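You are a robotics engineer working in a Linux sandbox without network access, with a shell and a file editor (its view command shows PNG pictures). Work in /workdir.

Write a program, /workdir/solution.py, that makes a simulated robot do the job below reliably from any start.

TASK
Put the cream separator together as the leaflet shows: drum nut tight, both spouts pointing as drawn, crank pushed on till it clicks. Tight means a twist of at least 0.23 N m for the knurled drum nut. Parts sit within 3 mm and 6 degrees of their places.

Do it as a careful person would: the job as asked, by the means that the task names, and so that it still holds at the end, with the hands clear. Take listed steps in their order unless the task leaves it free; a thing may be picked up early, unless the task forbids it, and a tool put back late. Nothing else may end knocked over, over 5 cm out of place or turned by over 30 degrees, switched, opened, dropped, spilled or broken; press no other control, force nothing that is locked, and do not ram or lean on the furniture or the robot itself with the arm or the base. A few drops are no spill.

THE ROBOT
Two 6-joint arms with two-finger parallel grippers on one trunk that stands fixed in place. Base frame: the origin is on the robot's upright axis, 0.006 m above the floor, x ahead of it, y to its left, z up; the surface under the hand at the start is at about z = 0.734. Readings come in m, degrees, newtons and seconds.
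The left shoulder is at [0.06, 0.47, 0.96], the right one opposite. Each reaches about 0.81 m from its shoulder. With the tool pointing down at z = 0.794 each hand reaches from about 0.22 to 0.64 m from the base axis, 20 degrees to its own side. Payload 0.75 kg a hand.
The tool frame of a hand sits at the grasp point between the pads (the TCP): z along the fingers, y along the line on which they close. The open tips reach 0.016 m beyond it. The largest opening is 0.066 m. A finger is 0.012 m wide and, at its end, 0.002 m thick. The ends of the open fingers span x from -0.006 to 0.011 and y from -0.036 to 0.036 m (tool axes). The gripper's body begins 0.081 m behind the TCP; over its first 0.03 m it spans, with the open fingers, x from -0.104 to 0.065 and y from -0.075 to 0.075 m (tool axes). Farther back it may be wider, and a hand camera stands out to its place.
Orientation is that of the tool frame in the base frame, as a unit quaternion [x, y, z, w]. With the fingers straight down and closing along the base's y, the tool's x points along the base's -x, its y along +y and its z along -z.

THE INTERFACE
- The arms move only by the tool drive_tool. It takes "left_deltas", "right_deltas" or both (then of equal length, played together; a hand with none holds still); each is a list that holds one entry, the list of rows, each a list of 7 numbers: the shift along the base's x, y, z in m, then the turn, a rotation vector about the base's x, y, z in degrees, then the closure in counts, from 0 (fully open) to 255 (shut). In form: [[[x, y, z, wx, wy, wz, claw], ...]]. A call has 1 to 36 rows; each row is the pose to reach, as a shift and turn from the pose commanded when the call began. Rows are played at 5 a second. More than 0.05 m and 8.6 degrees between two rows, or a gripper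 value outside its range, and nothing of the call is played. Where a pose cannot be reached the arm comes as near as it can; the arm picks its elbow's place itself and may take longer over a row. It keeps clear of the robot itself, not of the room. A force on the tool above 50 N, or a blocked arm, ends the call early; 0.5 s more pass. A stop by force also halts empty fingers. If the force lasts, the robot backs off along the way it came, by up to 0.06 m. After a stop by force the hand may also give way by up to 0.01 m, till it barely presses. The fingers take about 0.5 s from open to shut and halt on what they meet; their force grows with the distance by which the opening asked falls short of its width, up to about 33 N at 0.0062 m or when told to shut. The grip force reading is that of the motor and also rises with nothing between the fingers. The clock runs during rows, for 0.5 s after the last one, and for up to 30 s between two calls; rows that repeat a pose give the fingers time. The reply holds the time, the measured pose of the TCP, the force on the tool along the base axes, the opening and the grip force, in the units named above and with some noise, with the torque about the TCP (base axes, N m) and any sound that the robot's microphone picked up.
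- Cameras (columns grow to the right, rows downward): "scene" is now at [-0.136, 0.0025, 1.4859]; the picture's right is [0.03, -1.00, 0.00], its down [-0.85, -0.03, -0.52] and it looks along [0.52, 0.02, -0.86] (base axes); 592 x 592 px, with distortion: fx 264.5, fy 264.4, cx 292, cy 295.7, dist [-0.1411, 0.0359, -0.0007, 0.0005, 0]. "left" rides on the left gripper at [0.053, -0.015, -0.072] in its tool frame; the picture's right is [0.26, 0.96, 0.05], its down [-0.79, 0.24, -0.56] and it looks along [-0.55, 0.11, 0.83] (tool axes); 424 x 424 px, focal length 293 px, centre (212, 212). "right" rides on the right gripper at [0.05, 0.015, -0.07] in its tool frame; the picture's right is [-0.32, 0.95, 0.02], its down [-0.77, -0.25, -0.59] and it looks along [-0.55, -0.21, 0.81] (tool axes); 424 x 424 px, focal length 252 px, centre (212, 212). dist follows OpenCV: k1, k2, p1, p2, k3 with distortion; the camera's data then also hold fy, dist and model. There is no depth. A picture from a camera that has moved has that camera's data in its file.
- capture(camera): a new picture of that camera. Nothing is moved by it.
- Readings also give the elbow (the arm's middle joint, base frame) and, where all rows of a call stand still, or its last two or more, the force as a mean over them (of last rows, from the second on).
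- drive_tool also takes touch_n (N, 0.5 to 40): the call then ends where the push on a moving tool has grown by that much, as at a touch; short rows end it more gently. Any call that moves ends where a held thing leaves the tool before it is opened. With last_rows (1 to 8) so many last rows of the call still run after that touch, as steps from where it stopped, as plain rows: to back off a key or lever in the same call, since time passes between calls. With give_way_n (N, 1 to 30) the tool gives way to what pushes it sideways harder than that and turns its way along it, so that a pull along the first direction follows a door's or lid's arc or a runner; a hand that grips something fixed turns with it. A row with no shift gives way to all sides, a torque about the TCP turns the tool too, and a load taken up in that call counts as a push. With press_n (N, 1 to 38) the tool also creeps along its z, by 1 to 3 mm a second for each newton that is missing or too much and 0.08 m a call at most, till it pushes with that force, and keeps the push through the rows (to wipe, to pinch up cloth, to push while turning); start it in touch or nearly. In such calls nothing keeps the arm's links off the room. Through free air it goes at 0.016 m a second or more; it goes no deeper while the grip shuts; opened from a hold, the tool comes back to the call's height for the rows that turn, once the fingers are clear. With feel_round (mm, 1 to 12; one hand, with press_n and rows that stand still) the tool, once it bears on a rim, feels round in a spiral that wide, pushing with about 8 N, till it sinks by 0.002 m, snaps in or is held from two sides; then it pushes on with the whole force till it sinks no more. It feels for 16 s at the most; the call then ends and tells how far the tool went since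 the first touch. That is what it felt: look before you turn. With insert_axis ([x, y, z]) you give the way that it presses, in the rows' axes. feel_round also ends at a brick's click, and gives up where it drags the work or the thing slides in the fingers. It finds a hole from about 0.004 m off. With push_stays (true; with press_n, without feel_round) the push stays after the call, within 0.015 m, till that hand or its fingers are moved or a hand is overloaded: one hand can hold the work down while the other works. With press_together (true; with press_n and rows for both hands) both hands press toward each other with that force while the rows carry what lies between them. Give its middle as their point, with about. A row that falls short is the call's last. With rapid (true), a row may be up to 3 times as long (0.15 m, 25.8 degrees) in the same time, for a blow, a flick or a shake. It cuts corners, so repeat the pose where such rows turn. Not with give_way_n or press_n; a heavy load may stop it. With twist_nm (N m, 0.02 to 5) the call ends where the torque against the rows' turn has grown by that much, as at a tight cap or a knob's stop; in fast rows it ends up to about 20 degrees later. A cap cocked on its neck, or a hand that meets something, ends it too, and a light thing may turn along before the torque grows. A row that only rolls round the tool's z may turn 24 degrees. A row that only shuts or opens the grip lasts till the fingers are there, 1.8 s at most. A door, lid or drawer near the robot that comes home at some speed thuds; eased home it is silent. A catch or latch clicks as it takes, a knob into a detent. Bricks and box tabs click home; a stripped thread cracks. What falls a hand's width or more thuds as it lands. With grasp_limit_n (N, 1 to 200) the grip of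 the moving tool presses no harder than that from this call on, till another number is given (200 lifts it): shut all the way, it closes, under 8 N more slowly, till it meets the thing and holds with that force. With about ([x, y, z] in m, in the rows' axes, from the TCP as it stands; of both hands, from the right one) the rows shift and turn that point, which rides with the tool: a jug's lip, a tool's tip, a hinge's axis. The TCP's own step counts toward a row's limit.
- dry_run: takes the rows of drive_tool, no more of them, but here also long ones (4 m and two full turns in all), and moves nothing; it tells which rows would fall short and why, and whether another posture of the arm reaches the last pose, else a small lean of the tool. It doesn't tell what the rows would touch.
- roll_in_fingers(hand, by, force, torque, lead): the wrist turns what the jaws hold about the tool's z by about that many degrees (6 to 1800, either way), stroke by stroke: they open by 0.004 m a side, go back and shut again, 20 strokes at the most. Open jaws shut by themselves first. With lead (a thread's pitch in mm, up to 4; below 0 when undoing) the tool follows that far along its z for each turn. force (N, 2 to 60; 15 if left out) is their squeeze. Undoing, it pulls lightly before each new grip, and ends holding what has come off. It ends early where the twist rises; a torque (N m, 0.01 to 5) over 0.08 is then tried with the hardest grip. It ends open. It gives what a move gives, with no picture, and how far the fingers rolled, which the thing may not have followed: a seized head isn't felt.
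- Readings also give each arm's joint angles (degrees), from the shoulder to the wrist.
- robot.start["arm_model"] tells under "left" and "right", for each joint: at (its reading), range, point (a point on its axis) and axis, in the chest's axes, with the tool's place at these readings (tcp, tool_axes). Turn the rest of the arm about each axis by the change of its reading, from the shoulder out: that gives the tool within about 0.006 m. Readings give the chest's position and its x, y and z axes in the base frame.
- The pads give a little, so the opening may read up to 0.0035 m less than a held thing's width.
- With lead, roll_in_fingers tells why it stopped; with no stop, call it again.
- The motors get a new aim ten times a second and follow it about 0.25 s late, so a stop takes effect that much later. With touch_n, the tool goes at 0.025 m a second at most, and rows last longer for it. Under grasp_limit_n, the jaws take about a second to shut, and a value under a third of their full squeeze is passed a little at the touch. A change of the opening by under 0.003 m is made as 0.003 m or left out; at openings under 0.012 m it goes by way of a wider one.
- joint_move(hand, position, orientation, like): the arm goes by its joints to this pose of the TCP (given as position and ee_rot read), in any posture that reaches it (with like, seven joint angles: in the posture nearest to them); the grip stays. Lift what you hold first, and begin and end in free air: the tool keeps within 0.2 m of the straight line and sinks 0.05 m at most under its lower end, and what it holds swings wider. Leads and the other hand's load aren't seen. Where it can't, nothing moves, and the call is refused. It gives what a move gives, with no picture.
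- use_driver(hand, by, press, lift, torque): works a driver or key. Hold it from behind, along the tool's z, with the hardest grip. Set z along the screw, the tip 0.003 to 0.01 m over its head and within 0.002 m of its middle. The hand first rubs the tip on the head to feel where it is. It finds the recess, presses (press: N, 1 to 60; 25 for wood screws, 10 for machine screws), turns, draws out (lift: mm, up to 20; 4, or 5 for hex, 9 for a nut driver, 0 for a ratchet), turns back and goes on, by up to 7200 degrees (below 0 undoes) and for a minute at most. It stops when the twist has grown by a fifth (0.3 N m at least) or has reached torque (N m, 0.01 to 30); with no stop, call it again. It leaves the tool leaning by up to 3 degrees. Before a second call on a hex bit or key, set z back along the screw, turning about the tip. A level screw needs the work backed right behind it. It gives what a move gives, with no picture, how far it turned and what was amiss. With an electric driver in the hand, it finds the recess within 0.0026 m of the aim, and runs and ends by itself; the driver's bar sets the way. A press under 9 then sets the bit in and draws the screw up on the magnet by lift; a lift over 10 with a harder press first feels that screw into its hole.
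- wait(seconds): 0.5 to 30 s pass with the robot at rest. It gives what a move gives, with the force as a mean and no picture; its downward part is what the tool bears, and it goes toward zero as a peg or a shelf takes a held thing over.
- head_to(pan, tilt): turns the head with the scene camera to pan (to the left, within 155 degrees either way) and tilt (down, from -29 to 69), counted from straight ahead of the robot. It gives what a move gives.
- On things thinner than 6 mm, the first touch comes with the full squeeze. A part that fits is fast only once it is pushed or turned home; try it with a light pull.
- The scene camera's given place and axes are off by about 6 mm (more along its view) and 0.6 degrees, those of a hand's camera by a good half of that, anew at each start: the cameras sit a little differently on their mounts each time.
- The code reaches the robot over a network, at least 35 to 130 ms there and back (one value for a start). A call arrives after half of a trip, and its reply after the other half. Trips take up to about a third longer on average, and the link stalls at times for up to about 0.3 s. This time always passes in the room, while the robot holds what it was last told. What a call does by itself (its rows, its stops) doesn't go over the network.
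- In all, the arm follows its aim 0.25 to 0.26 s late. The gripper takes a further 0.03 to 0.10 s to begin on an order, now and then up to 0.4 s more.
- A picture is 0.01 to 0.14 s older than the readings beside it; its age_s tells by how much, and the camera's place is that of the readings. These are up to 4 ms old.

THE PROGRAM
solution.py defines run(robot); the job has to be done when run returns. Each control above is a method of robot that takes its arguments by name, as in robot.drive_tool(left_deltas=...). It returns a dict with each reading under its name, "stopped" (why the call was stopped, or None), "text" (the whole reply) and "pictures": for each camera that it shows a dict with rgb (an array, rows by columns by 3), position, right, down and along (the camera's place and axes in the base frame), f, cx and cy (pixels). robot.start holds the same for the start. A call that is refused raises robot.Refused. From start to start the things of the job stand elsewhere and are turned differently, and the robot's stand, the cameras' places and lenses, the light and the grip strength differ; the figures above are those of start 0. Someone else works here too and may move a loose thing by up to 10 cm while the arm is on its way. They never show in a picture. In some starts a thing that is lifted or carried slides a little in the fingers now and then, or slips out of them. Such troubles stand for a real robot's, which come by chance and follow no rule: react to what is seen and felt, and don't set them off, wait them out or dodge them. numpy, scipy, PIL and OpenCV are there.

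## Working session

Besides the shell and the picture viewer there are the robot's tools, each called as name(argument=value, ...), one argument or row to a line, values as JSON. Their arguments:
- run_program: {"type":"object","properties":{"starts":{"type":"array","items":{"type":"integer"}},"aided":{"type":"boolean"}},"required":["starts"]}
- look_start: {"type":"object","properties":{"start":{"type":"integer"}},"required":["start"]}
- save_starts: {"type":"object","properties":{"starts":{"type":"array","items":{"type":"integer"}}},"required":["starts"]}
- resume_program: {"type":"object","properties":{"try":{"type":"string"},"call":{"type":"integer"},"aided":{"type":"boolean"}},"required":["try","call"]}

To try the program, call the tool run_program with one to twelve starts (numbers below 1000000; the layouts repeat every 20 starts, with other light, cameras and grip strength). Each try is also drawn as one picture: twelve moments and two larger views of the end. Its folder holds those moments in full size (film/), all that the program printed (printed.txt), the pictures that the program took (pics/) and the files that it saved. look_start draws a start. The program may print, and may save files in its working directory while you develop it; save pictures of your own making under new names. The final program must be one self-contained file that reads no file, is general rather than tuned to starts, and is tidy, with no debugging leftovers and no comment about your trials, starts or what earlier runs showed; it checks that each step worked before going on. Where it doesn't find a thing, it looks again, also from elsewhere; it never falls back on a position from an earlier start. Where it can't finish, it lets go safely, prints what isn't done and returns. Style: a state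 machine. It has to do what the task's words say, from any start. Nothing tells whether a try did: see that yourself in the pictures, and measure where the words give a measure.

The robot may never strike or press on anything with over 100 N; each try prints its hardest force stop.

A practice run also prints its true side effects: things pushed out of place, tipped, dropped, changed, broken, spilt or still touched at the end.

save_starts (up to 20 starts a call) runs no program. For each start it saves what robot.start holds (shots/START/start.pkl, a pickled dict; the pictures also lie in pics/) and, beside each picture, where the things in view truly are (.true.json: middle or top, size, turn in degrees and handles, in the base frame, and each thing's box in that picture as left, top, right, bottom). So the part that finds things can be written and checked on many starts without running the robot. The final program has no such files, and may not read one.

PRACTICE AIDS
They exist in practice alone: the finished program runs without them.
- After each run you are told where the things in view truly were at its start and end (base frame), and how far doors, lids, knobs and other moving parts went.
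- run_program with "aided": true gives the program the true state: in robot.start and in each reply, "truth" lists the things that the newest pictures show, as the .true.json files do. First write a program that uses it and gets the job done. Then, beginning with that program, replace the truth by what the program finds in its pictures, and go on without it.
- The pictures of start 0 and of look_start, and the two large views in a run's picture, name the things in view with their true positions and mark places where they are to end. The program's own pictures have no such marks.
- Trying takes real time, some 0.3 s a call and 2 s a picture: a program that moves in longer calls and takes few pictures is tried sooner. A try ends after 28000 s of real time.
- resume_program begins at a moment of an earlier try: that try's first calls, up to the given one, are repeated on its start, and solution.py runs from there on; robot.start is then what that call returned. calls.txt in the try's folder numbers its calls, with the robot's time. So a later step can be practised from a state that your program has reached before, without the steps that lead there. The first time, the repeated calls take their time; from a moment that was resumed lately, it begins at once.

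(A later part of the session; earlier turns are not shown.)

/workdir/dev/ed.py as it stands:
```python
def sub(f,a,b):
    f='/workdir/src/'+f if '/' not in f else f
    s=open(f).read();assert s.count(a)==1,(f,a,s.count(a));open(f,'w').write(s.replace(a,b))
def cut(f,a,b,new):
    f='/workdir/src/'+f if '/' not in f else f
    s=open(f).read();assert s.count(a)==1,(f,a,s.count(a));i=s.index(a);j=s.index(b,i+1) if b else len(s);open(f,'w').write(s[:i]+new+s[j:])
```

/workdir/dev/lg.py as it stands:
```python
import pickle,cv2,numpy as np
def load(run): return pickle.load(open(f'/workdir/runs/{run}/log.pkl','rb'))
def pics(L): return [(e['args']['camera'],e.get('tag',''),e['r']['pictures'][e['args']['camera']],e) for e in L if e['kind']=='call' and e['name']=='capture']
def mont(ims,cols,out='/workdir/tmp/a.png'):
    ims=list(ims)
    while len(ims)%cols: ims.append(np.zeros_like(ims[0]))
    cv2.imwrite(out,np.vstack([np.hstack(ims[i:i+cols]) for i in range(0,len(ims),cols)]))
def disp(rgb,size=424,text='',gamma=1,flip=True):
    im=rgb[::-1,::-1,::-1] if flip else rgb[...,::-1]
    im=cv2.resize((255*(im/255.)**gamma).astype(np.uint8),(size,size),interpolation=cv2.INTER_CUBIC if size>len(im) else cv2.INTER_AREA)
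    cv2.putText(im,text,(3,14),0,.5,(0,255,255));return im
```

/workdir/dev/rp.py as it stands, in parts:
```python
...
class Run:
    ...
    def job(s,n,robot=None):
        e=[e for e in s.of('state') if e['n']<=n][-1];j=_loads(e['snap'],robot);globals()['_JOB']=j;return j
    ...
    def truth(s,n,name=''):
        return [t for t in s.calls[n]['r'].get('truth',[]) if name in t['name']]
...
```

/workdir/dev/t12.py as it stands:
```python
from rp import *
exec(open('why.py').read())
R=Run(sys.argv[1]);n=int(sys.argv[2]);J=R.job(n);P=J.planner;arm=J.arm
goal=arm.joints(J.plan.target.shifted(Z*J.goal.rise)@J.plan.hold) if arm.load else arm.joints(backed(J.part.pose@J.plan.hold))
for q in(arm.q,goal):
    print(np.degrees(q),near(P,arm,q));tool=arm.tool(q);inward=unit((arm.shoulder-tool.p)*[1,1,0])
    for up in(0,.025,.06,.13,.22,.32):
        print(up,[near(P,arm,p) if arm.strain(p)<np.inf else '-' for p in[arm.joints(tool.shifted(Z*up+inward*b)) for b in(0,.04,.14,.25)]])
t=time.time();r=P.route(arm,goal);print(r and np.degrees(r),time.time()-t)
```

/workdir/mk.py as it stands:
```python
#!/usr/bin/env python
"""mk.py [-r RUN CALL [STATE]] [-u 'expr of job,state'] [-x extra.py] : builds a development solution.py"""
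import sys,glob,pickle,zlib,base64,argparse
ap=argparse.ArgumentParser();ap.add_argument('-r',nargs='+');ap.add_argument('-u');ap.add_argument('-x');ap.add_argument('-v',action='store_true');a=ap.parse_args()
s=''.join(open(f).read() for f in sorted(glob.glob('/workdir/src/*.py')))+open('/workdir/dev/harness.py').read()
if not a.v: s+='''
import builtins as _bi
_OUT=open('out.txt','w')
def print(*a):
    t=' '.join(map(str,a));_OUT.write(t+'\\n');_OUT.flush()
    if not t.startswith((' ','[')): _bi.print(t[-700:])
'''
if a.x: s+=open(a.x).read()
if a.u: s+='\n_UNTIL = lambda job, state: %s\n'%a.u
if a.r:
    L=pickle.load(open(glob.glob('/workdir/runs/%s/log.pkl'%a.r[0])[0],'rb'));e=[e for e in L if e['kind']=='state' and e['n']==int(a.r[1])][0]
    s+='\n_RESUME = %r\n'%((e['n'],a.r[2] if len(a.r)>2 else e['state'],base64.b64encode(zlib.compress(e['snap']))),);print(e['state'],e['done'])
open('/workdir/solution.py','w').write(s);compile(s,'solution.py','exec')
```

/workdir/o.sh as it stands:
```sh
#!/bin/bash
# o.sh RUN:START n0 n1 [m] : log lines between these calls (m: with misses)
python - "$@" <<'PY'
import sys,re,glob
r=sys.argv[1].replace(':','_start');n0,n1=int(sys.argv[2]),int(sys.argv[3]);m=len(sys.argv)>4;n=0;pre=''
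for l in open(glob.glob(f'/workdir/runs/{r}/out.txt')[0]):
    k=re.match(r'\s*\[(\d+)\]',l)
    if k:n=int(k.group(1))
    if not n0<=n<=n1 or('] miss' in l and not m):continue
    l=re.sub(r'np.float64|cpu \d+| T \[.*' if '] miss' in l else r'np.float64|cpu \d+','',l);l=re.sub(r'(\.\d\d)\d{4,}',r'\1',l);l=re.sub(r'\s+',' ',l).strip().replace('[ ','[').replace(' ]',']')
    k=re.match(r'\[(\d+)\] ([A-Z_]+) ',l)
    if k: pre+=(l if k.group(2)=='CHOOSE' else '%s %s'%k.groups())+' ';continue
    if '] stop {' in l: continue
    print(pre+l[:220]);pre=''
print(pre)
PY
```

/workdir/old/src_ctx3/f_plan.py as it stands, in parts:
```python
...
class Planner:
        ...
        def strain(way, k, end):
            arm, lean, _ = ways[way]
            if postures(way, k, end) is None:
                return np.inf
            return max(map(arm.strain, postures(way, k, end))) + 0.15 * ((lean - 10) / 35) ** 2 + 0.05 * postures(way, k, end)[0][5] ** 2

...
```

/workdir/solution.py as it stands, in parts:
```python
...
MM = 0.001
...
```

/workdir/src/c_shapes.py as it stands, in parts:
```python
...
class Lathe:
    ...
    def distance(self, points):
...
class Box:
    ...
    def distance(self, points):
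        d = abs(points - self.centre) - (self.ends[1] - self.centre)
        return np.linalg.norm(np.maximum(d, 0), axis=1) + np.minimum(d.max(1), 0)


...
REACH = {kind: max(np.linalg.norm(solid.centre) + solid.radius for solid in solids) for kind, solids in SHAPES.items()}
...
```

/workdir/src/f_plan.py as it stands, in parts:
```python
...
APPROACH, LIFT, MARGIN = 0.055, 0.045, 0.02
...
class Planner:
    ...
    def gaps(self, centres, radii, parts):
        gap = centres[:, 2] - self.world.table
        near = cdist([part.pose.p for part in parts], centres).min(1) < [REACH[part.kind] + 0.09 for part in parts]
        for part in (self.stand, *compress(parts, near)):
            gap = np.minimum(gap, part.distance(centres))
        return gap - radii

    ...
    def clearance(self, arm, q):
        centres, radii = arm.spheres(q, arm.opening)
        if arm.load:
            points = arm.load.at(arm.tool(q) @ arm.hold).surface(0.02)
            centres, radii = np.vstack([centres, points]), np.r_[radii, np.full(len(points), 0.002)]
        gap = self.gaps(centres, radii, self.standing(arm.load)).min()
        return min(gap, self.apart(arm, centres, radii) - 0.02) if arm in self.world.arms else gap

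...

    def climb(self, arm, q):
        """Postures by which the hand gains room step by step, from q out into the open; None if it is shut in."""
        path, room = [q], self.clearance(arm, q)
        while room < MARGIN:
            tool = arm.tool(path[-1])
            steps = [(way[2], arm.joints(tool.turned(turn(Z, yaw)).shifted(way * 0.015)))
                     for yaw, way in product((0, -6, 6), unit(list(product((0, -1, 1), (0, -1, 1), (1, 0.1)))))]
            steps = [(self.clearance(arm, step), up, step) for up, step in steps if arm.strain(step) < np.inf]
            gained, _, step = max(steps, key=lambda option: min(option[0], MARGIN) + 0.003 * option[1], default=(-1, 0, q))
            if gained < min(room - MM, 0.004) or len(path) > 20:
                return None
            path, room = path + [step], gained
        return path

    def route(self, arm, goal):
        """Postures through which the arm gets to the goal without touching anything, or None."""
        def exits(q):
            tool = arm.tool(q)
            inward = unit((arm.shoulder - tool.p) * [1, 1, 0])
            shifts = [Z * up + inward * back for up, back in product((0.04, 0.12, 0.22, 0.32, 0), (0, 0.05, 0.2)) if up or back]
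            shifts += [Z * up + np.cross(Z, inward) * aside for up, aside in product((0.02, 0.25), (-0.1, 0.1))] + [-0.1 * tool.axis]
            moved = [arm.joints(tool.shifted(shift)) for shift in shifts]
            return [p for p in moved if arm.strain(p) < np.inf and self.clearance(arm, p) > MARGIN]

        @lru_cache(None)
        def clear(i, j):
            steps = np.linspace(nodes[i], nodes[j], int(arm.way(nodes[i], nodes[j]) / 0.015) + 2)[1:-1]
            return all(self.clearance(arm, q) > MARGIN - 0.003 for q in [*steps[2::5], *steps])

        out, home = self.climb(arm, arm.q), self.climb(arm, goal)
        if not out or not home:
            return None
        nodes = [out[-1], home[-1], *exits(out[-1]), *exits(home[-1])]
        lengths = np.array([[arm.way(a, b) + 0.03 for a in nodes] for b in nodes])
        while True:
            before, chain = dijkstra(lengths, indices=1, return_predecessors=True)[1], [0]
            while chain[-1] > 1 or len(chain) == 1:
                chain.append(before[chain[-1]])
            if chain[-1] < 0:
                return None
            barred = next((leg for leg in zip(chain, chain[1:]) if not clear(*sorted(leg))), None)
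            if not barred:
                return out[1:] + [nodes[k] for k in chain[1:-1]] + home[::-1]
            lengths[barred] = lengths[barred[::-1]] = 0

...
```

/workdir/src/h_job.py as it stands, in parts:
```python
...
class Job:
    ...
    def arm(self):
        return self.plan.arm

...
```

```bash
cd /workdir && cat dev/harness.py dev/rp.py dev/why.py; cat tv.py | head -40
```

```text
# ---- development harness
import pickle as _pickle, traceback as _tb, time as _time, io as _io, base64 as _b64, zlib as _zlib
_LOG = []; _G = globals(); _SPY = [None]; _RGB = {}; _RESUME = None; _UNTIL = None; _TRUTH = {}
np.set_printoptions(linewidth=200, suppress=True, precision=1)
class _Halt(BaseException): pass
def _dumps(o):
    ids = {id(s): ('solid', k, i) for k, v in SHAPES.items() for i, s in enumerate(v)}
    ids.update({id(v): ('shape', k) for k, v in SHAPES.items()})
    class P(_pickle.Pickler):
        def persistent_id(s, x):
            if isinstance(x, type) and _G.get(x.__name__) is x: return ('class', x.__name__)
            if x is _SPY[0]: return ('robot',)
            if isinstance(x, View): return ('none',)
            return ids.get(id(x))
    f = _io.BytesIO(); P(f).dump(o); return f.getvalue()
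def _loads(b, robot=None):
    class U(_pickle.Unpickler):
        def persistent_load(s, k):
            return {'class': lambda: _G[k[1]], 'robot': lambda: robot, 'none': lambda: None, 'shape': lambda: SHAPES[k[1]], 'solid': lambda: SHAPES[k[1]][k[2]]}[k[0]]()
    return U(_io.BytesIO(b)).load()
def note(kind, **k):
    n = _SPY[0].n if _SPY[0] else 0
    if kind == 'state':
        job = k.pop('job'); k['done'] = job.done; k['snap'] = _dumps(job); _G['_JOB'] = job
        print('[%d] %s %d %s  cpu %.0f' % (n, k['state'].upper(), job.done, (STEPS + ['-'])[job.done], _time.process_time()))
        if _UNTIL and _UNTIL(job, k['state']): _LOG.append(dict(kind=kind, n=n, **k)); raise _Halt()
    elif kind == 'track':
        p = k.pop('part'); g = k.pop('guess'); w = _JOB.world
        k['views'] = [dict(n=_RGB.get(id(v.rgb), (0,))[0], side=v.arm.side, p=v.pose.p, R=v.pose.R, f=v.focal, c=v.centre, free=np.packbits(v.free)) for v in k['views']]
        k['part'] = (p.kind, p.pose.p, p.pose.R); k['parts'] = [(o.kind, o.pose.p, o.pose.R, o.place) for o in w.parts if o is not p]; k['scale'] = w.scale
        print('   track', p.kind, [v['n'] for v in k['views']], 'merit', ' '.join('%d' % (m * 100) for m in k['merits']), 'moved', (p.pose.p - g.p) * 1e3, np.degrees(rotvec(p.pose.R @ g.R.T)), 'on body', w.one('body').local(p.pose.p) * 1e3 if p.place != 'table' else '')
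    elif kind == 'miss':
        a = k.pop('arm'); g = k.pop('goal'); F = turn(Z, heading(g.p - a.shoulder))
        k['miss'] = (a.tool().p - g.p) @ F * 1e3
        print('   [%d] miss' % n, k['miss'], '%.1fdeg' % a.tool().angle(g), 'open %.1f' % (a.opening * 1e3), 'F', np.array(a.reply.get(a.side + '_mean force', a.reply[a.side + '_force'])) @ F, 'T', np.array(a.reply[a.side + '_ft_torque']).tolist())
    elif kind == 'plan':
        p = k.pop('plan')
        if p.arm: print('   plan %.2f' % p.cost, p.arm.side, 'lean %.0f' % (angle(p.hold.axis, -Z) * np.sign(-p.hold.R[2, 0] + 1e-6)), 'q', np.round(np.degrees(p.arm.joints(_JOB.part.pose @ p.hold))), np.round(np.degrees(p.arm.joints(p.target @ p.hold))))
        else: print('   no plan')
    elif kind == 'find': print('   find', k['what'], ' '.join('%d' % (m * 100) for m, p in k['tried'][:10 if k['what'] == 'disc' else 3]), k['tried'][0][1].tolist() if k['tried'] else '')
    elif kind not in ('call', 'start'): print('   [%d]' % n, kind, k)
    _LOG.append(dict(kind=kind, n=n, **k))
def _slim(r):
    r = dict(r); r['pictures'] = {c: {a: b for a, b in p.items() if a != 'rgb'} for c, p in r.get('pictures', {}).items()}; return r
class _Spy:
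    def __init__(s, r): s._r = r; s.start = r.start; s.Refused = r.Refused; s.n = 0
    def __getattr__(s, name):
        def call(**k):
            s.n += 1
            r = getattr(s._r, name)(**k)
            if name == 'capture':
                for p in r['pictures'].values(): _RGB[id(p['rgb'])] = (s.n, p['rgb'])
            note(kind='call', name=name, args=k, r=_slim(r))
            extra = [l for l in r['text'].split('\n') if l and not l.startswith(('time_s', 'left', 'right', 'chest', 'head'))]
            if extra and name != 'capture': print('   [%d] >>' % s.n, ' | '.join(extra)[:400])
            return r
        return call
_run = run
def run(robot):
    _LOG.clear(); spy = _SPY[0] = _Spy(robot); note(kind='start', r=_slim(robot.start)); t = _time.time()
    try:
        if _RESUME:
            spy.n = _RESUME[0]; job = _loads(_zlib.decompress(_b64.b64decode(_RESUME[2])), spy); _G['_JOB'] = job
            if '_patch' in _G: _patch(job)
            job.run(getattr(job, _RESUME[1]))
        else: _run(spy)
    except _Halt: pass
    except Exception: print(_tb.format_exc())
    _pickle.dump(_LOG, open('log.pkl', 'wb')); print('wall', round(_time.time() - t), 'cpu', round(_time.process_time()), 'calls', spy.n)
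import sys,glob,time,json,os,pickle,re
os.environ['OPENBLAS_NUM_THREADS']='1'
sys.path.insert(0,'/workdir/dev')
from lg import mont,disp
for _f in sorted(glob.glob('/workdir/src/*.py'))+['/workdir/dev/harness.py']: exec(compile(open(_f).read(),_f,'exec'))
class Run:
    def __init__(s,name):
        s.dir=sorted(glob.glob('/workdir/runs/'+name.replace(':','_start')))[-1];s.L=pickle.load(open(s.dir+'/log.pkl','rb'))
        s.calls={e['n']:e for e in s.L if e['kind']=='call'};caps=[n for n,e in s.calls.items() if e['name']=='capture']
        fs=sorted((f for f in glob.glob(s.dir+'/pics/*.png')),key=lambda f:int(os.path.basename(f).split('_')[0]));s.files=dict(zip(caps[::-1],fs[::-1]))
    def rgb(s,n): return cv2.imread(s.files[n])[...,::-1].copy()
    def of(s,kind): return [e for e in s.L if e['kind']==kind]
    def reply(s,n):
        r=dict(s.calls[n]['r'])
        if n in s.files: r['pictures']={c:dict(p,rgb=s.rgb(n)) for c,p in r['pictures'].items()}
        return r
    def job(s,n,robot=None):
        e=[e for e in s.of('state') if e['n']<=n][-1];j=_loads(e['snap'],robot);globals()['_JOB']=j;return j
    def view(s,n,job):
        side=s.calls[n]['args']['camera'];a=job.arms[side=='right'];m=max(k for k in s.calls if k<n and k not in s.files)
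        for b in job.arms: b.read(s.reply(m))
        p=s.reply(n)['pictures'][side];_RGB[id(p['rgb'])]=(n,p['rgb']);v=View(a,p);o=job.planner.other(a);v.blank(*o.spheres(o.q,o.opening));return v
    def truth(s,n,name=''):
        return [t for t in s.calls[n]['r'].get('truth',[]) if name in t['name']]
def tile(run,e,vd,size=400,zoom=1.,every=True):
    v=View.__new__(View);v.rgb=run.rgb(vd['n']);v.size=np.array(v.rgb.shape[1::-1]);v.pose=Pose(vd['p'],vd['R']);v.focal=vd['f'];v.centre=vd['c'];v.free=np.unpackbits(vd['free'])[:v.rgb[...,0].size].reshape(v.rgb.shape[:2])>0
    p=Part(e['part'][0],Pose(*e['part'][1:]),e['scale']);others=[Part(k,Pose(a,R),1 if k=='leaflet' else e['scale']) for k,a,R,pl in e['parts']]
    return paint(v,p,others,size,zoom,'%d %s %s %d'%(vd['n'],vd['side'][0],p.kind,max(e['merits'])*100),every)
def paint(v,p,others,size=400,zoom=1.,text='',every=True):
    half=np.clip((max(p.solids[0].radius,.06 if p.kind=='crank' else 0)*1.3+.025)*v.focal/max(v.pose.local(p.middle)[2],.03)/zoom,20,212);c=np.clip(v.project(p.middle),half,424-half);k=size/2/half
    M=np.array([[-k,0,size/2+k*c[0]],[0,-k,size/2+k*c[1]]]);im=cv2.warpAffine((255*(v.rgb[...,::-1]/255.)**.8).astype(np.uint8),M,(size,size),flags=cv2.INTER_CUBIC)
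    for ps,col in((others,(255,0,255)),([p],(0,255,0))) if every else ():
        if ps:
          for u in v.outline(ps,others+[p],spacing=max(2.5,7/k**.6))[1]@M[:,:2].T+M[:,2]: cv2.circle(im,tuple(map(int,np.round(u*16))),10,col,-1,cv2.LINE_AA,4)
    cv2.putText(im,text,(3,14),0,.5,(0,255,255));return im
def why(P,part,end,rise=.045,arms=None):
    w=P.world
    for arm in arms or w.arms:
        for lean,hold in holds(part.kind,w.scale):
            c=Counter()
            for yaw in range(0,360,10):
                tool=end@Pose(R=turn(Z,yaw))@hold;q=np.array([arm.joints(t) for t in(tool,backed(tool),tool.shifted(Z*rise))])
                if arm.strain(q).max()<np.inf:
                    worst=(1,'')
                    for k in(0,1):
                        ce,r=arm.spheres(q[k],gape(part))
                        if not P.indoors(ce): worst=min(worst,(-1,'wall'))
                        g=ce[:,2]-w.table-r;worst=min(worst,(g.min(),'table'))
                        for o in P.standing(part)+[part.at(end),P.stand]:
                            g=o.distance(ce)-r;worst=min(worst,(g.min(),'%s/r%.0f'%(o.kind,r[g.argmin()]*1e3)))
                    c['ok' if worst[0]>0 else worst[1]]+=1
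            if c: print(part.kind,arm.side,lean,dict(c.most_common(5)))
def near(P,arm,q):
    ce,r=arm.spheres(q,arm.opening)
    if arm.load:
        pts=arm.load.at(arm.tool(q)@arm.hold).surface(.02);ce=np.vstack([ce,pts]);r=np.r_[r,np.full(len(pts),.003)]
    L=[((o.distance(ce)-r).min(),o.kind,(o.distance(ce)-r).argmin()) for o in P.standing()+[P.stand]]+[((ce[:,2]-r-P.world.table).min(),'table',0),(P.apart(arm,ce,r)-.02,'other',0)]
    g,k,i=min(L);return '%s %.0f r%.0f'%(k,g*1e3,r[i]*1e3)
#!/usr/bin/env python
"""tv.py cols size [-z zoom] [-b] run n n ... run n ... : draws the tracks that ended at these calls"""
import sys;sys.path.insert(0,'/workdir/dev')
from rp import *
ims=[];A=sys.argv[3:];zoom=1;every=True
while A:
    a=A.pop(0)
    if a=='-z': zoom=float(A.pop(0))
    elif a=='-b': every=not every
    elif ':' in a: R=Run(a)
    elif a[0]=='p': ims.append(disp(R.rgb(int(a[1:])),int(sys.argv[2]),a,.8,R.calls[int(a[1:])]['args']['camera']!='scene'))
    else:
        e=[e for e in R.of('track') if e['n']<=int(a)][-1];ims+=[tile(R,e,v,int(sys.argv[2]),zoom,every) for v in e['views']]
mont(ims,int(sys.argv[1]))
```

```bash
cd /workdir/dev && python - <<'E'
from ed import *
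sub('f_plan.py','''    def climb(self, arm, q):
        """Postures by which the hand gains room step by step, from q out into the open; None if it is shut in."""
        path, room = [q], self.clearance(arm, q)
        while room < MARGIN:''','''    def climb(self, arm, q, wanted=2 * MARGIN):
        """Postures by which the hand gains room step by step, from q out into the open; None if it is shut in."""
        path, room = [q], self.clearance(arm, q)
        while room < wanted:''')
sub('f_plan.py','''    def route(self, arm, goal):
''','''    def route(self, arm, goal, wanted=MARGIN):
''')
sub('f_plan.py','''        out, home = self.climb(arm, arm.q), self.climb(arm, goal)
''','''        out, home = (self.climb(arm, q, wanted) or self.climb(arm, q, MARGIN) for q in (arm.q, goal))
''')
sub('f_plan.py','''            if chain[-1] < 0:
                return None
''','''            if chain[-1] < 0:
                return self.route(arm, goal, wanted + MARGIN) if wanted < 3 * MARGIN else None
''')
E
python t12.py 021:5 738 | tail -22
```

```text
[-61.8 -23.5  45.2  35.7  57.7 -79.1] milk spout 5 r21
0 ['milk spout 5 r21', 'cream spout 2 r31', 'cream spout -18 r31', 'robot -1 r17']
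0.025 ['cream spout 4 r21', 'cream spout -12 r21', 'cream spout -4 r21', 'robot 18 r17']
0.06 ['cream spout 5 r21', 'cream spout -21 r21', 'cream spout -2 r10', 'board 30 r50']
0.13 ['chamber 14 r10', 'cream spout 5 r1', 'cream spout -7 r3', 'board 30 r50']
0.22 ['-', 'chamber 12 r3', 'board 30 r50', 'board 30 r50']
0.32 ['-', '-', 'board 30 r50', 'board 30 r50']
[-48.7 -60.7  64.2  16.   56.2 -30.9] board 30 r50
0 ['board 30 r50', 'chamber 18 r3', 'board 30 r50', 'board 30 r50']
0.025 ['board 30 r50', 'board 30 r50', 'board 30 r50', 'board 30 r50']
0.06 ['board 30 r50', 'board 30 r50', 'board 30 r50', 'board 30 r50']
0.13 ['board 30 r50', 'board 30 r50', 'board 30 r50', 'board 30 r50']
0.22 ['-', '-', 'board 30 r50', 'board 30 r50']
0.32 ['-', '-', '-', '-']
None 4.747002124786377
```

```bash
cd /workdir/dev && python - <<'E'
from ed import *
sub('f_plan.py','''        near = cdist([part.pose.p for part in parts], centres).min(1) < [REACH[part.kind] + 0.09 for part in parts]
        for part in (self.stand, *compress(parts, near)):
            gap = np.minimum(gap, part.distance(centres))
''','''        beyond = radii + 3.2 * MARGIN
        near = (cdist([part.pose.p for part in parts], centres) - beyond).min(1) < [REACH[part.kind] for part in parts]
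        for part in (self.stand, *compress(parts, near)):
            gap = np.minimum(gap, part.distance(centres, beyond))
''')
E
python t12.py 021:5 738 | tail -14
```

```text
 [-63.7 -19.6  20.6  33.1  85.8 -83.4]
 [-63.7 -19.5  17.6  33.   88.2 -81.7]
 [-63.5 -25.3  26.1  32.6  82.5 -78. ]
 [-63.5 -25.3  23.1  32.4  84.9 -76.4]
 [-63.5 -24.8  19.3  32.2  87.7 -74.6]
 [-63.2 -29.7  25.9  31.3  82.9 -70.1]
 [-63.2 -29.1  21.7  31.1  85.8 -68.3]
 [-63.2 -27.7  16.2  31.   89.3 -66. ]
 [-62.7 -32.2  21.9  29.4  85.  -61.2]
 [-62.1 -35.8  25.5  27.5  81.7 -55.6]
 [-62.1 -34.2  19.8  27.3  85.4 -53.5]
 [-61.3 -37.1  22.2  24.9  82.8 -47.5]
 [-48.7 -60.8  61.5  15.5  58.9 -29.9]
 [-48.7 -60.7  64.2  16.   56.2 -30.9]] 1.3818049430847168
```

```bash
cd /workdir/dev && python - <<'E'
from ed import *
sub('f_plan.py','''            steps = [(self.clearance(arm, step), up, step) for up, step in steps if arm.strain(step) < np.inf]
            gained, _, step = max(steps, key=lambda option: min(option[0], MARGIN) + 0.003 * option[1], default=(-1, 0, q))
''','''            steps = [(self.clearance(arm, step), 3 * up - arm.strain(step), step) for up, step in steps if arm.strain(step) < np.inf]
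            gained, _, step = max(steps, key=lambda option: min(option[0], MARGIN) + MM * option[1], default=(-1, 0, q))
''')
E
python t12.py 021:5 738 | tail -14; cd ..; ./mk.py -r 021_start5 728 -u 'job.done==19 or max(job.tries.values(),default=0)>2'
```

```text
 [-63.7 -24.4  33.7  33.1  72.1 -78. ]
 [-63.2 -28.6  38.9  32.4  67.7 -73. ]
 [-63.2 -29.3  37.4  31.9  69.6 -71.6]
 [-63.2 -29.9  35.7  31.4  71.6 -70.3]
 [-62.6 -33.6  39.6  30.   67.8 -64.5]
 [-61.9 -36.8  42.6  28.1  64.6 -58. ]
 [-61.  -39.5  44.7  25.5  61.9 -50.9]
 [-60.1 -41.9  46.1  22.2  59.9 -43.2]
 [-59.  -43.8  46.6  18.3  58.6 -34.8]
 [-57.8 -45.3  46.4  13.8  58.2 -26.1]
 [-56.5 -46.4  45.3   9.1  58.6 -17.2]
 [-55.2 -46.9  43.3   4.1  60.1  -8.3]
 [-48.7 -60.8  61.5  15.5  58.9 -29.9]
 [-48.7 -60.7  64.2  16.   56.2 -30.9]] 1.6135644912719727
choose 16
```

resume_program(
  try="021_start5",
  call=728,
  aided=true,
)

```text
start 5: the program ran to its end; ended at 1661 s after 142 calls; force stops 0; side effects: none; picture: runs/022_start5/film.png
truly, at the start (base frame, m): rubber sealing ring middle [0.453, -0.168, 0.753], turned -100.0 degrees; disc carrier middle [0.322, 0.101, 0.77], turned 7.0 degrees; cone disc middle [0.234, 0.454, 0.77], turned -55.0 degrees; cone disc middle [0.256, 0.375, 0.77], turned 20.0 degrees; cone disc middle [0.278, 0.295, 0.77], turned 130.0 degrees; cone disc middle [0.299, 0.216, 0.77], turned 59.0 degrees; cone disc middle [0.314, 0.476, 0.77], turned 16.0 degrees; cone disc middle [0.335, 0.397, 0.77], turned 66.0 degrees; cone disc middle [0.357, 0.317, 0.77], turned -83.0 degrees; cone disc middle [0.379, 0.238, 0.77], turned -179.0 degrees; brass top disc middle [0.295, 0.572, 0.753], turned 173.0 degrees; drum cover middle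 [0.366, 0.01, 0.776], turned -97.0 degrees; white milk spout middle [0.622, 0.122, 0.772], turned 31.0 degrees; yellow cream spout middle [0.609, -0.09, 0.765], turned 113.0 degrees; float chamber middle [0.507, 0.403, 0.759], turned -20.0 degrees; red float middle [0.434, -0.026, 0.751], turned 64.0 degrees
truly, at the end (base frame, m): white milk spout middle [0.454, 0.123, 0.883], turned -175.0 degrees; yellow cream spout middle [0.417, 0.078, 0.937], turned -84.0 degrees; float chamber middle [0.457, 0.083, 0.977], turned -74.0 degrees; milk tank middle [0.458, 0.082, 1.034], turned 24.0 degrees; white tap plug middle [0.457, 0.084, 1.062], turned 171.0 degrees; crank handle middle [0.454, -0.328, 0.75], turned 156.0 degrees; ring rest middle [0.449, -0.168, 0.745], turned -93.0 degrees; plug holder middle [0.286, -0.147, 0.756], turned -92.0 degrees; drying board middle [0.306, 0.346, 0.761], turned -75.0 degrees
wall 238 cpu 14 calls 870
```

```bash
cd /workdir && ./o.sh 022:5 728 900
```

```text
[728] CHOOSE 16 float plan 2.02 left lean 35 q [-63. -14. 34. 36. 65. -88.] [-44. -61. 75. -1. 41. -0.]
728 APPROACH track float [731] merit 81 81 81 moved [0.6 1.4 -0.6] [-0. -0. 0.] on body
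731 GRASP 739 CARRY 741 ALIGN track float [744, 743] merit 73 71 76 moved [0.7 -0.3 0.] [0.3 0.2 1.4] on body [1.5 -0.2 306.7]
744 LOWER track float [749, 750] merit 76 57 77 77 moved [0.3 -0.9 -1.3] [-0.5 -0.5 -0.9] on body [0.1 -1.7 261.]
756 RELEASE 759 VERIFY track float [760, 761] merit 81 81 80 35 moved [-0.7 0.6 1.4] [-0.1 -1.1 -0.] on body [-0.7 0.7 238.9]
[761] CHOOSE 17 tank plan 1.00 right lean 46 q [29. -34. 68. -63. 28. 70.] [54. -48. 43. 25. 58. -54.]
761 APPROACH track tank [763] merit 70 67 70 moved [-1. 2.1 0.3] [0. 0. -0.] on body
763 GRASP 771 CARRY 774 ALIGN track tank [777, 776] merit 77 53 76 75 76 75 moved [3.4 4.2 3.2] [0.4 -2.9 1.1] on body [2.1 3.3 300.2]
777 LOWER 786 RELEASE 789 VERIFY track tank [790, 791] merit 79 73 75 50 moved [0.2 -0.8 -0.2] [-0. -0.2 -0.] on body [0.1 -0.9 270.2]
[791] CHOOSE 18 plug plan 0.42 left lean 45 q [-64. -32. 59. -44. 28. 58.] [-44. -68. 70. -1. 44. -0.]
791 APPROACH track plug [794] merit 70 70 70 70 moved [1.2 0.8 -0.7] [-0. 0. -0.] on body
794 GRASP 801 CARRY 803 ALIGN track plug [806, 805] merit 61 61 61 moved [0.3 -0.5 0.] [-0.5 0.2 3.6] on body [1.8 3.2 383.6]
806 LOWER track plug [811, 812] merit 71 71 71 moved [-0.3 0.3 0.2] [0.7 0.4 -0.] on body [0.3 0.2 322.5]
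821 RELEASE 824 VERIFY track plug [825, 826] merit 70 30 70 37 39 38 30 37 70 49 38 moved [0.5 -0.3 16.8] [-1.2 -1.2 0.] on body [0.5 -0.4 293.]
track plug [825, 826, 828] merit 68 30 38 34 28 36 28 36 67 56 37 moved [0.6 -0.3 16.7] [-1.2 -0.9 -0.] on body [0.6 -0.4 293.]
track plug [825, 826, 828, 830] merit 67 31 66 39 35 33 26 35 66 43 36 moved [0.8 -0.4 17.] [-1.3 -1. -0.] on body [0.9 -0.5 293.3]
[830] CHOOSE 18 plug plan 0.36 left lean 45 q [-43. -69. 69. -1. 45. 0.] [-44. -68. 70. -1. 44. -0.]
830 APPROACH 831 GRASP 841 CARRY 842 ALIGN track plug [845, 844] merit 51 50 50 50 50 50 moved [-3.4 1.1 -1.4] [0.5 2.5 -6.3] on body [-5.1 3.2 380.1]
845 LOWER track plug [850, 851] merit 59 60 60 60 moved [1.9 -0.9 1.] [-0.9 -1.7 5.1] on body [1.1 -0.7 321.9]
861 RELEASE 864 VERIFY track plug [865, 866] merit 71 29 43 37 29 37 30 37 70 45 34 moved [0.8 -0.5 16.6] [-1.6 -1.8 0.] on body [0.8 -0.6 292.8]
track plug [865, 866, 868] merit 69 29 67 32 35 32 27 37 68 58 36 moved [1. -0.5 16.7] [-1.7 -1.7 -0.] on body [1. -0.6 292.9]
track plug [865, 866, 868, 870] merit 67 30 60 37 35 32 26 35 63 43 34 moved [1.1 -0.4 16.8] [-1.8 -1.7 -0.] on body [1.2 -0.5 293.]
[870] CHOOSE 18 plug plan 0.36 left lean 45 q [-43. -70. 70. -1. 43. 0.] [-44. -68. 70. -1. 44. -0.]
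870 APPROACH wall 238 calls 870
```

View /workdir/runs/022_start5/film.png

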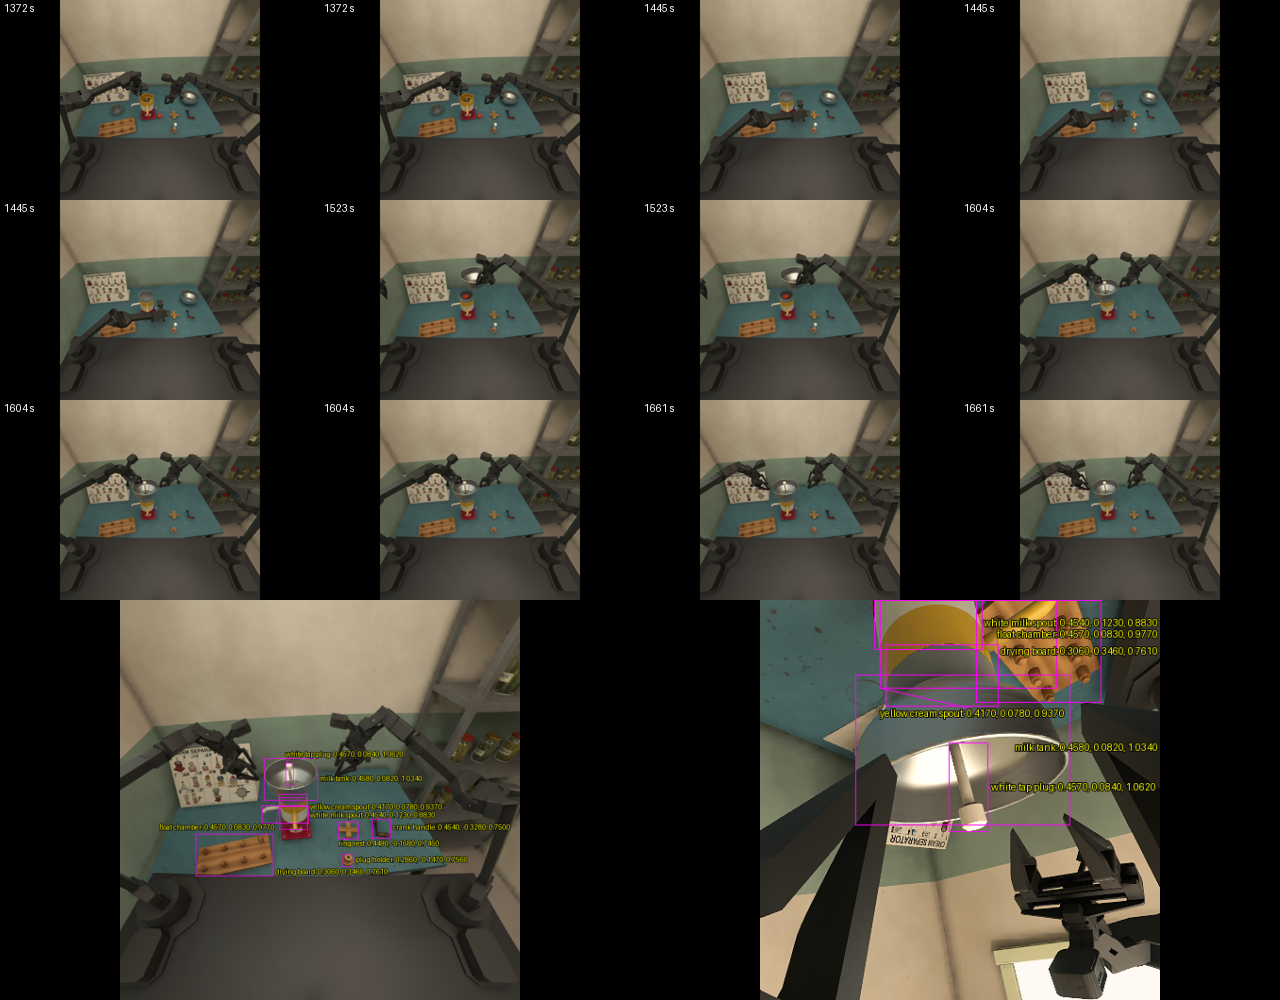

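```bash
cd /workdir && ./o.sh 022:5 812 824 m; ./o.sh 022:5 851 862 m; ./tv.py 3 420 022:5 826 828 && ls pics tmp | head -50
```

```text
[813] miss [-0.1 -0.3 -0.2] 0.3deg open 21.0 F [16.8 0.2 7.2]
[814] miss [0.3 -0.2 0.5] 0.3deg open 21.0 F [17.6 -0.9 6.2]
[815] miss [-0.7 -0.3 0.4] 0.3deg open 21.0 F [16.2 -0.6 6.4]
[816] miss [-0.2 -0.2 0.9] 0.3deg open 21.0 F [16.8 0.5 5.8]
[817] miss [-0.5 0.1 -0.4] 0.1deg open 21.0 F [14. -1.2 4.5]
[818] miss [-0.1 0.2 1.6] 0.1deg open 21.0 F [15. 0.9 5.3]
[819] miss [-0.3 0.3 0.8] 0.3deg open 21.0 F [16.7 -1.1 7.]
[820] miss [-1.1 0.2 6.4] 1.1deg open 21.0 F [12.9 0.8 7.5]
[821] miss [-2.7 0.3 5.8] 1.1deg open 21.0 F [15.4 2. 8.5]
821 RELEASE 824 VERIFY track plug [825, 826] merit 70 30 70 37 39 38 30 37 70 49 38 moved [0.5 -0.3 16.8] [-1.2 -1.2 0.] on body [0.5 -0.4 293.]
track plug [825, 826, 828] merit 68 30 38 34 28 36 28 36 67 56 37 moved [0.6 -0.3 16.7] [-1.2 -0.9 -0.] on body [0.6 -0.4 293.]
track plug [825, 826, 828, 830] merit 67 31 66 39 35 33 26 35 66 43 36 moved [0.8 -0.4 17.] [-1.3 -1. -0.] on body [0.9 -0.5 293.3]

[852] miss [-2.3 0.1 -1.1] 1.3deg open 21.0 F [10.4 -1.4 -1.]
[853] miss [-2.5 0.2 0.1] 1.1deg open 20.7 F [17.4 -1. 5.6]
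[854] miss [-2.2 0.5 1.1] 1.2deg open 20.7 F [17.5 0.7 5.6]
[855] miss [-2.1 0.4 1.1] 1.2deg open 20.7 F [14.8 0.6 3.6]
[856] miss [-2.1 -0.5 -0.4] 1.1deg open 20.7 F [15.8 0.2 4.2]
[857] miss [-2.4 -0. 2.9] 0.9deg open 20.7 F [14.5 0.1 4.4]
[858] miss [-2.2 -0.2 -0.7] 1.0deg open 20.7 F [15.7 0. 3.8]
[859] miss [-2.2 -0.2 4.] 1.7deg open 20.7 F [13.8 -1.2 6.8]
[860] miss [-2.6 0.4 3.7] 1.9deg open 20.7 F [14.8 -0.8 5.9]
[861] miss [-4. -0.2 4.] 2.0deg open 20.7 F [15.1 1. 7.8]
861 RELEASE 
pics:

tmp:
a.png
b.png
log.pkl
m0.png
m1.png
m2.png
m3.png
m4.png
o1
o2
```

View /workdir/tmp/a.png

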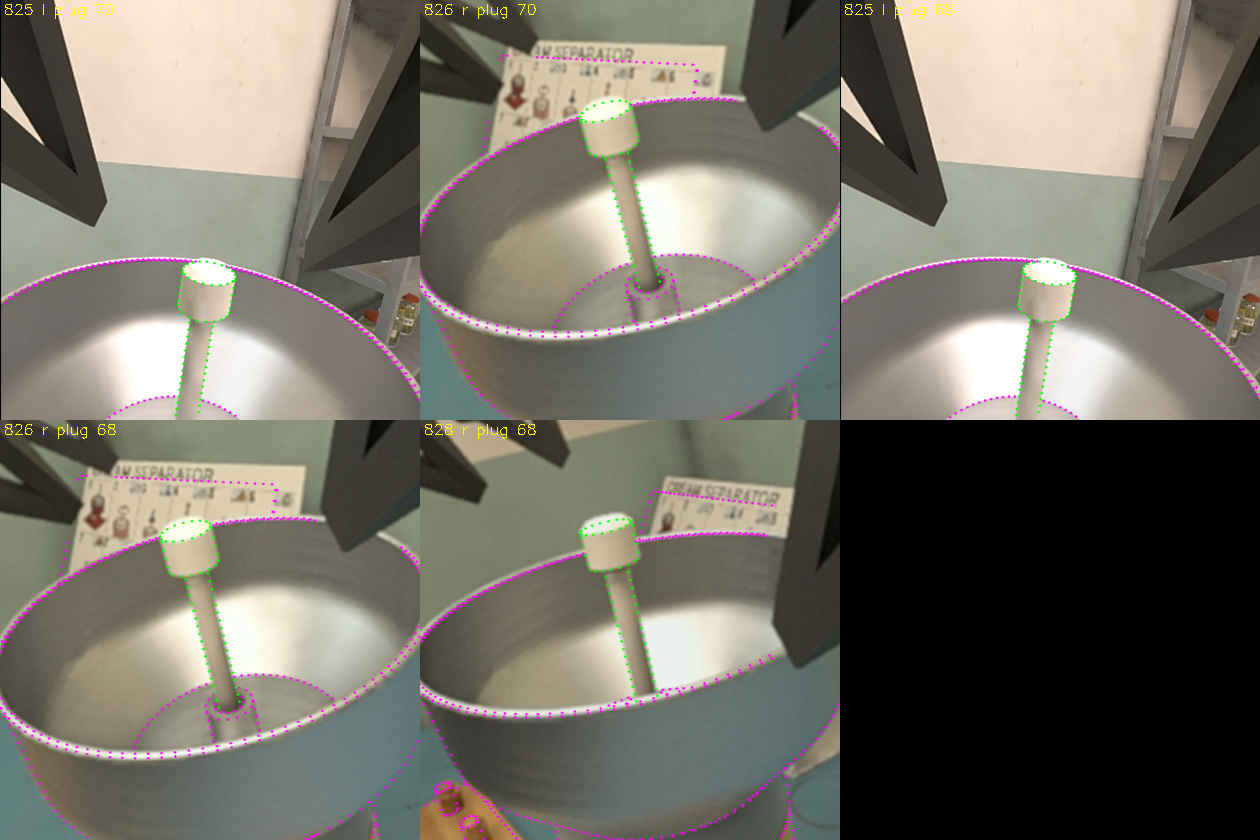

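```bash
cd /workdir && ./tv.py 4 380 -b 022:5 806 812 && cp tmp/a.png tmp/b.png; python - <<'E'
import json,glob
for f in glob.glob('/workdir/shots/5/pics/*scene*.true.json')+glob.glob('/workdir/shots/5/*scene*.true.json'):
    d=json.load(open(f));d=d if isinstance(d,list) else d.get('things',d)
    for t in d:
        if any(k in t['name'] for k in('plug','tank','crank')): print(t)
E
ls runs/004_start0 runs/005_start0 runs/003_start0| head -40; ls runs/004_start0/pics | head -50
```

```text
runs/003_start0:
calls.txt
film
film.png
pics
printed.txt
solution.py

runs/004_start0:
calls.txt
film
film.png
log.pkl
pics
printed.txt
solution.py

runs/005_start0:
calls.txt
film
film.png
log.pkl
pics
printed.txt
solution.py
000_left.json
000_left.png
000_right.json
000_right.png
000_scene.json
000_scene.png
001_left.json
001_left.png
002_right.json
002_right.png
007_scene.json
007_scene.png
009_scene.json
009_scene.png
011_scene.json
011_scene.png
014_left.json
014_left.png
017_left.json
017_left.png
019_left.json
019_left.png
021_left.json
021_left.png
024_left.json
024_left.png
027_left.json
027_left.png
029_left.json
029_left.png
033_right.json
033_right.png
035_right.json
035_right.png
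038_right.json
038_right.png
040_right.json
040_right.png
043_right.json
043_right.png
046_right.json
046_right.png
```

View /workdir/tmp/b.png

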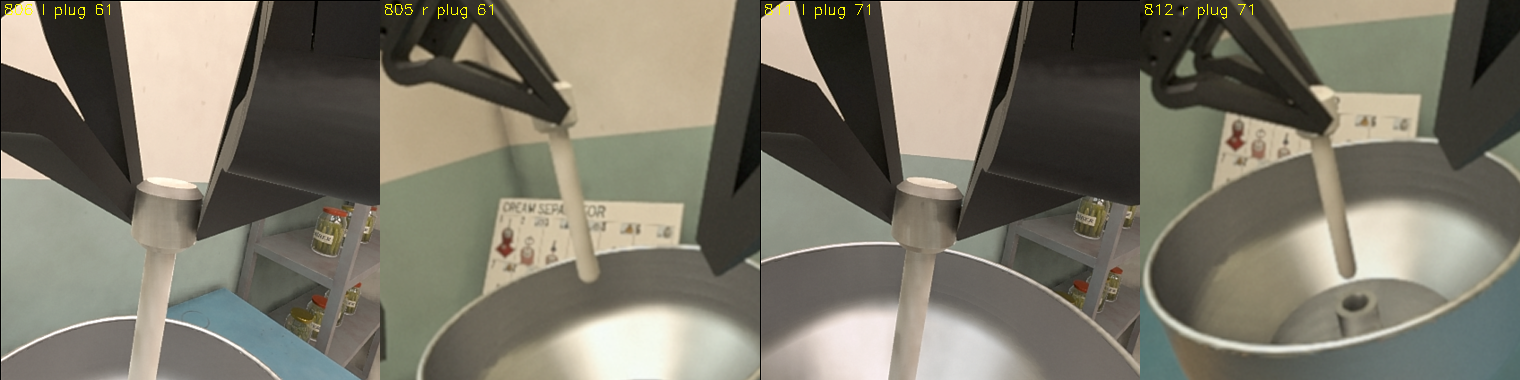

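```bash
cd /workdir && ls shots | head -30; ls shots/0 shots/0/pics; python - <<'E'
import json,glob
for f in glob.glob('/workdir/shots/0/pics/*scene*.true.json'):
    d=json.load(open(f));d=d if isinstance(d,list) else d.get('things',d)
    for t in d:
        if any(k in str(t) for k in('plug','tank','crank')): print(t)
E
cd dev; python - <<'E'
from rp import *
R=Run('022:5')
for n in(790,794,805,812,826,828):
    for t in R.truth(n):
        if 'plug' in t['name'] and 'holder' not in t['name'] or 'tank' in t['name']: print(n,t)
J=R.job(800);print(J.world.scale,J.world.table)
E
```

```text
0
1
10
11
12
13
14
15
16
17
18
19
2
3
4
5
6
7
8
9
shots/0:
pics
start.pkl

shots/0/pics:
000_left.json
000_left.png
000_left.true.json
000_right.json
000_right.png
000_right.true.json
000_scene.json
000_scene.png
000_scene.true.json
790 {'name': 'milk tank', 'centre': [0.458, 0.082, 1.034], 'size': [0.187, 0.184, 0.086], 'yaw': 24.0, 'tilt': 0, 'foot_top_z': [0.991, 1.077]}
790 {'name': 'white tap plug', 'centre': [0.287, -0.147, 0.795], 'size': [0.022, 0.022, 0.101], 'yaw': 125.0, 'tilt': 0, 'foot_top_z': [0.745, 0.846]}
794 {'name': 'milk tank', 'centre': [0.458, 0.082, 1.034], 'size': [0.187, 0.184, 0.086], 'yaw': 24.0, 'tilt': 0, 'foot_top_z': [0.991, 1.077]}
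794 {'name': 'white tap plug', 'centre': [0.287, -0.147, 0.795], 'size': [0.022, 0.022, 0.101], 'yaw': 125.0, 'tilt': 0, 'foot_top_z': [0.745, 0.846]}
805 {'name': 'milk tank', 'centre': [0.458, 0.082, 1.034], 'size': [0.187, 0.184, 0.086], 'yaw': 24.0, 'tilt': 0, 'foot_top_z': [0.991, 1.077]}
805 {'name': 'white tap plug', 'centre': [0.459, 0.086, 1.147], 'size': [0.022, 0.022, 0.101], 'yaw': 172.0, 'tilt': 0, 'foot_top_z': [1.097, 1.198]}
812 {'name': 'milk tank', 'centre': [0.458, 0.082, 1.034], 'size': [0.187, 0.184, 0.086], 'yaw': 24.0, 'tilt': 0, 'foot_top_z': [0.991, 1.077]}
812 {'name': 'white tap plug', 'centre': [0.458, 0.083, 1.09], 'size': [0.022, 0.022, 0.101], 'yaw': 171.0, 'tilt': 1, 'foot_top_z': [1.039, 1.141]}
826 {'name': 'milk tank', 'centre': [0.457, 0.083, 1.034], 'size': [0.187, 0.184, 0.086], 'yaw': 24.0, 'tilt': 0, 'foot_top_z': [0.991, 1.077]}
826 {'name': 'white tap plug', 'centre': [0.457, 0.084, 1.062], 'size': [0.022, 0.022, 0.101], 'yaw': 171.0, 'tilt': 1, 'foot_top_z': [1.011, 1.113]}
828 {'name': 'milk tank', 'centre': [0.457, 0.083, 1.034], 'size': [0.187, 0.184, 0.086], 'yaw': 24.0, 'tilt': 0, 'foot_top_z': [0.991, 1.077]}
828 {'name': 'white tap plug', 'centre': [0.457, 0.084, 1.062], 'size': [0.022, 0.022, 0.101], 'yaw': 171.0, 'tilt': 1, 'foot_top_z': [1.011, 1.113]}
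0.9316725583095657 0.7380697505372344
```

```bash
cd /workdir && ls runs/003_start0/pics/*.png | head -40; cat mo.py | head -20; python mo.py tmp/a.png 8 0.4 1 runs/004_start0/pics/0[1-9]*left.png 2>&1 | tail -3
```

```text
runs/003_start0/pics/000_left.png
runs/003_start0/pics/000_right.png
runs/003_start0/pics/000_scene.png
runs/003_start0/pics/004_left.png
runs/003_start0/pics/006_left.png
runs/003_start0/pics/008_left.png
runs/003_start0/pics/010_left.png
runs/003_start0/pics/014_left.png
runs/003_start0/pics/016_left.png
runs/003_start0/pics/018_left.png
runs/003_start0/pics/022_left.png
runs/003_start0/pics/024_left.png
runs/003_start0/pics/026_left.png
runs/003_start0/pics/030_scene.png
import sys,cv2,numpy as np,glob,os
# usage: mo.py out cols scale rot files...
out,cols,sc,rot=sys.argv[1],int(sys.argv[2]),float(sys.argv[3]),int(sys.argv[4])
ims=[]
for f in sys.argv[5:]:
    im=cv2.imread(f)
    if rot and 'scene' not in f: im=im[::-1,::-1].copy()
    if ims: im=cv2.resize(im,ims[0].shape[1::-1],interpolation=cv2.INTER_CUBIC)
    else: im=cv2.resize(im,None,fx=sc,fy=sc,interpolation=cv2.INTER_CUBIC if sc>=1 else cv2.INTER_AREA)
    cv2.putText(im,os.path.basename(f)[:-4],(3,14),0,0.5,(0,255,255),1)
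    ims.append(im)
while len(ims)%cols: ims.append(np.zeros_like(ims[0]))
cv2.imwrite(out,np.vstack([np.hstack(ims[i:i+cols]) for i in range(0,len(ims),cols)]))
```

View /workdir/tmp/a.png

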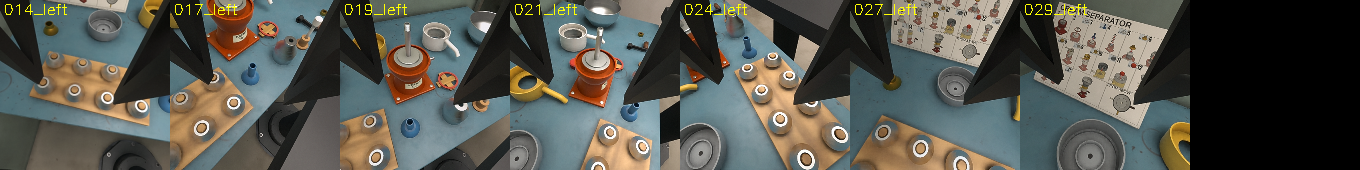

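```bash
cd /workdir && python mo.py tmp/a.png 3 1.2 1 runs/003_start0/pics/0{14,16,18,22,24,26}_left.png 2>&1 | tail -3
```

```text
(no output)
```

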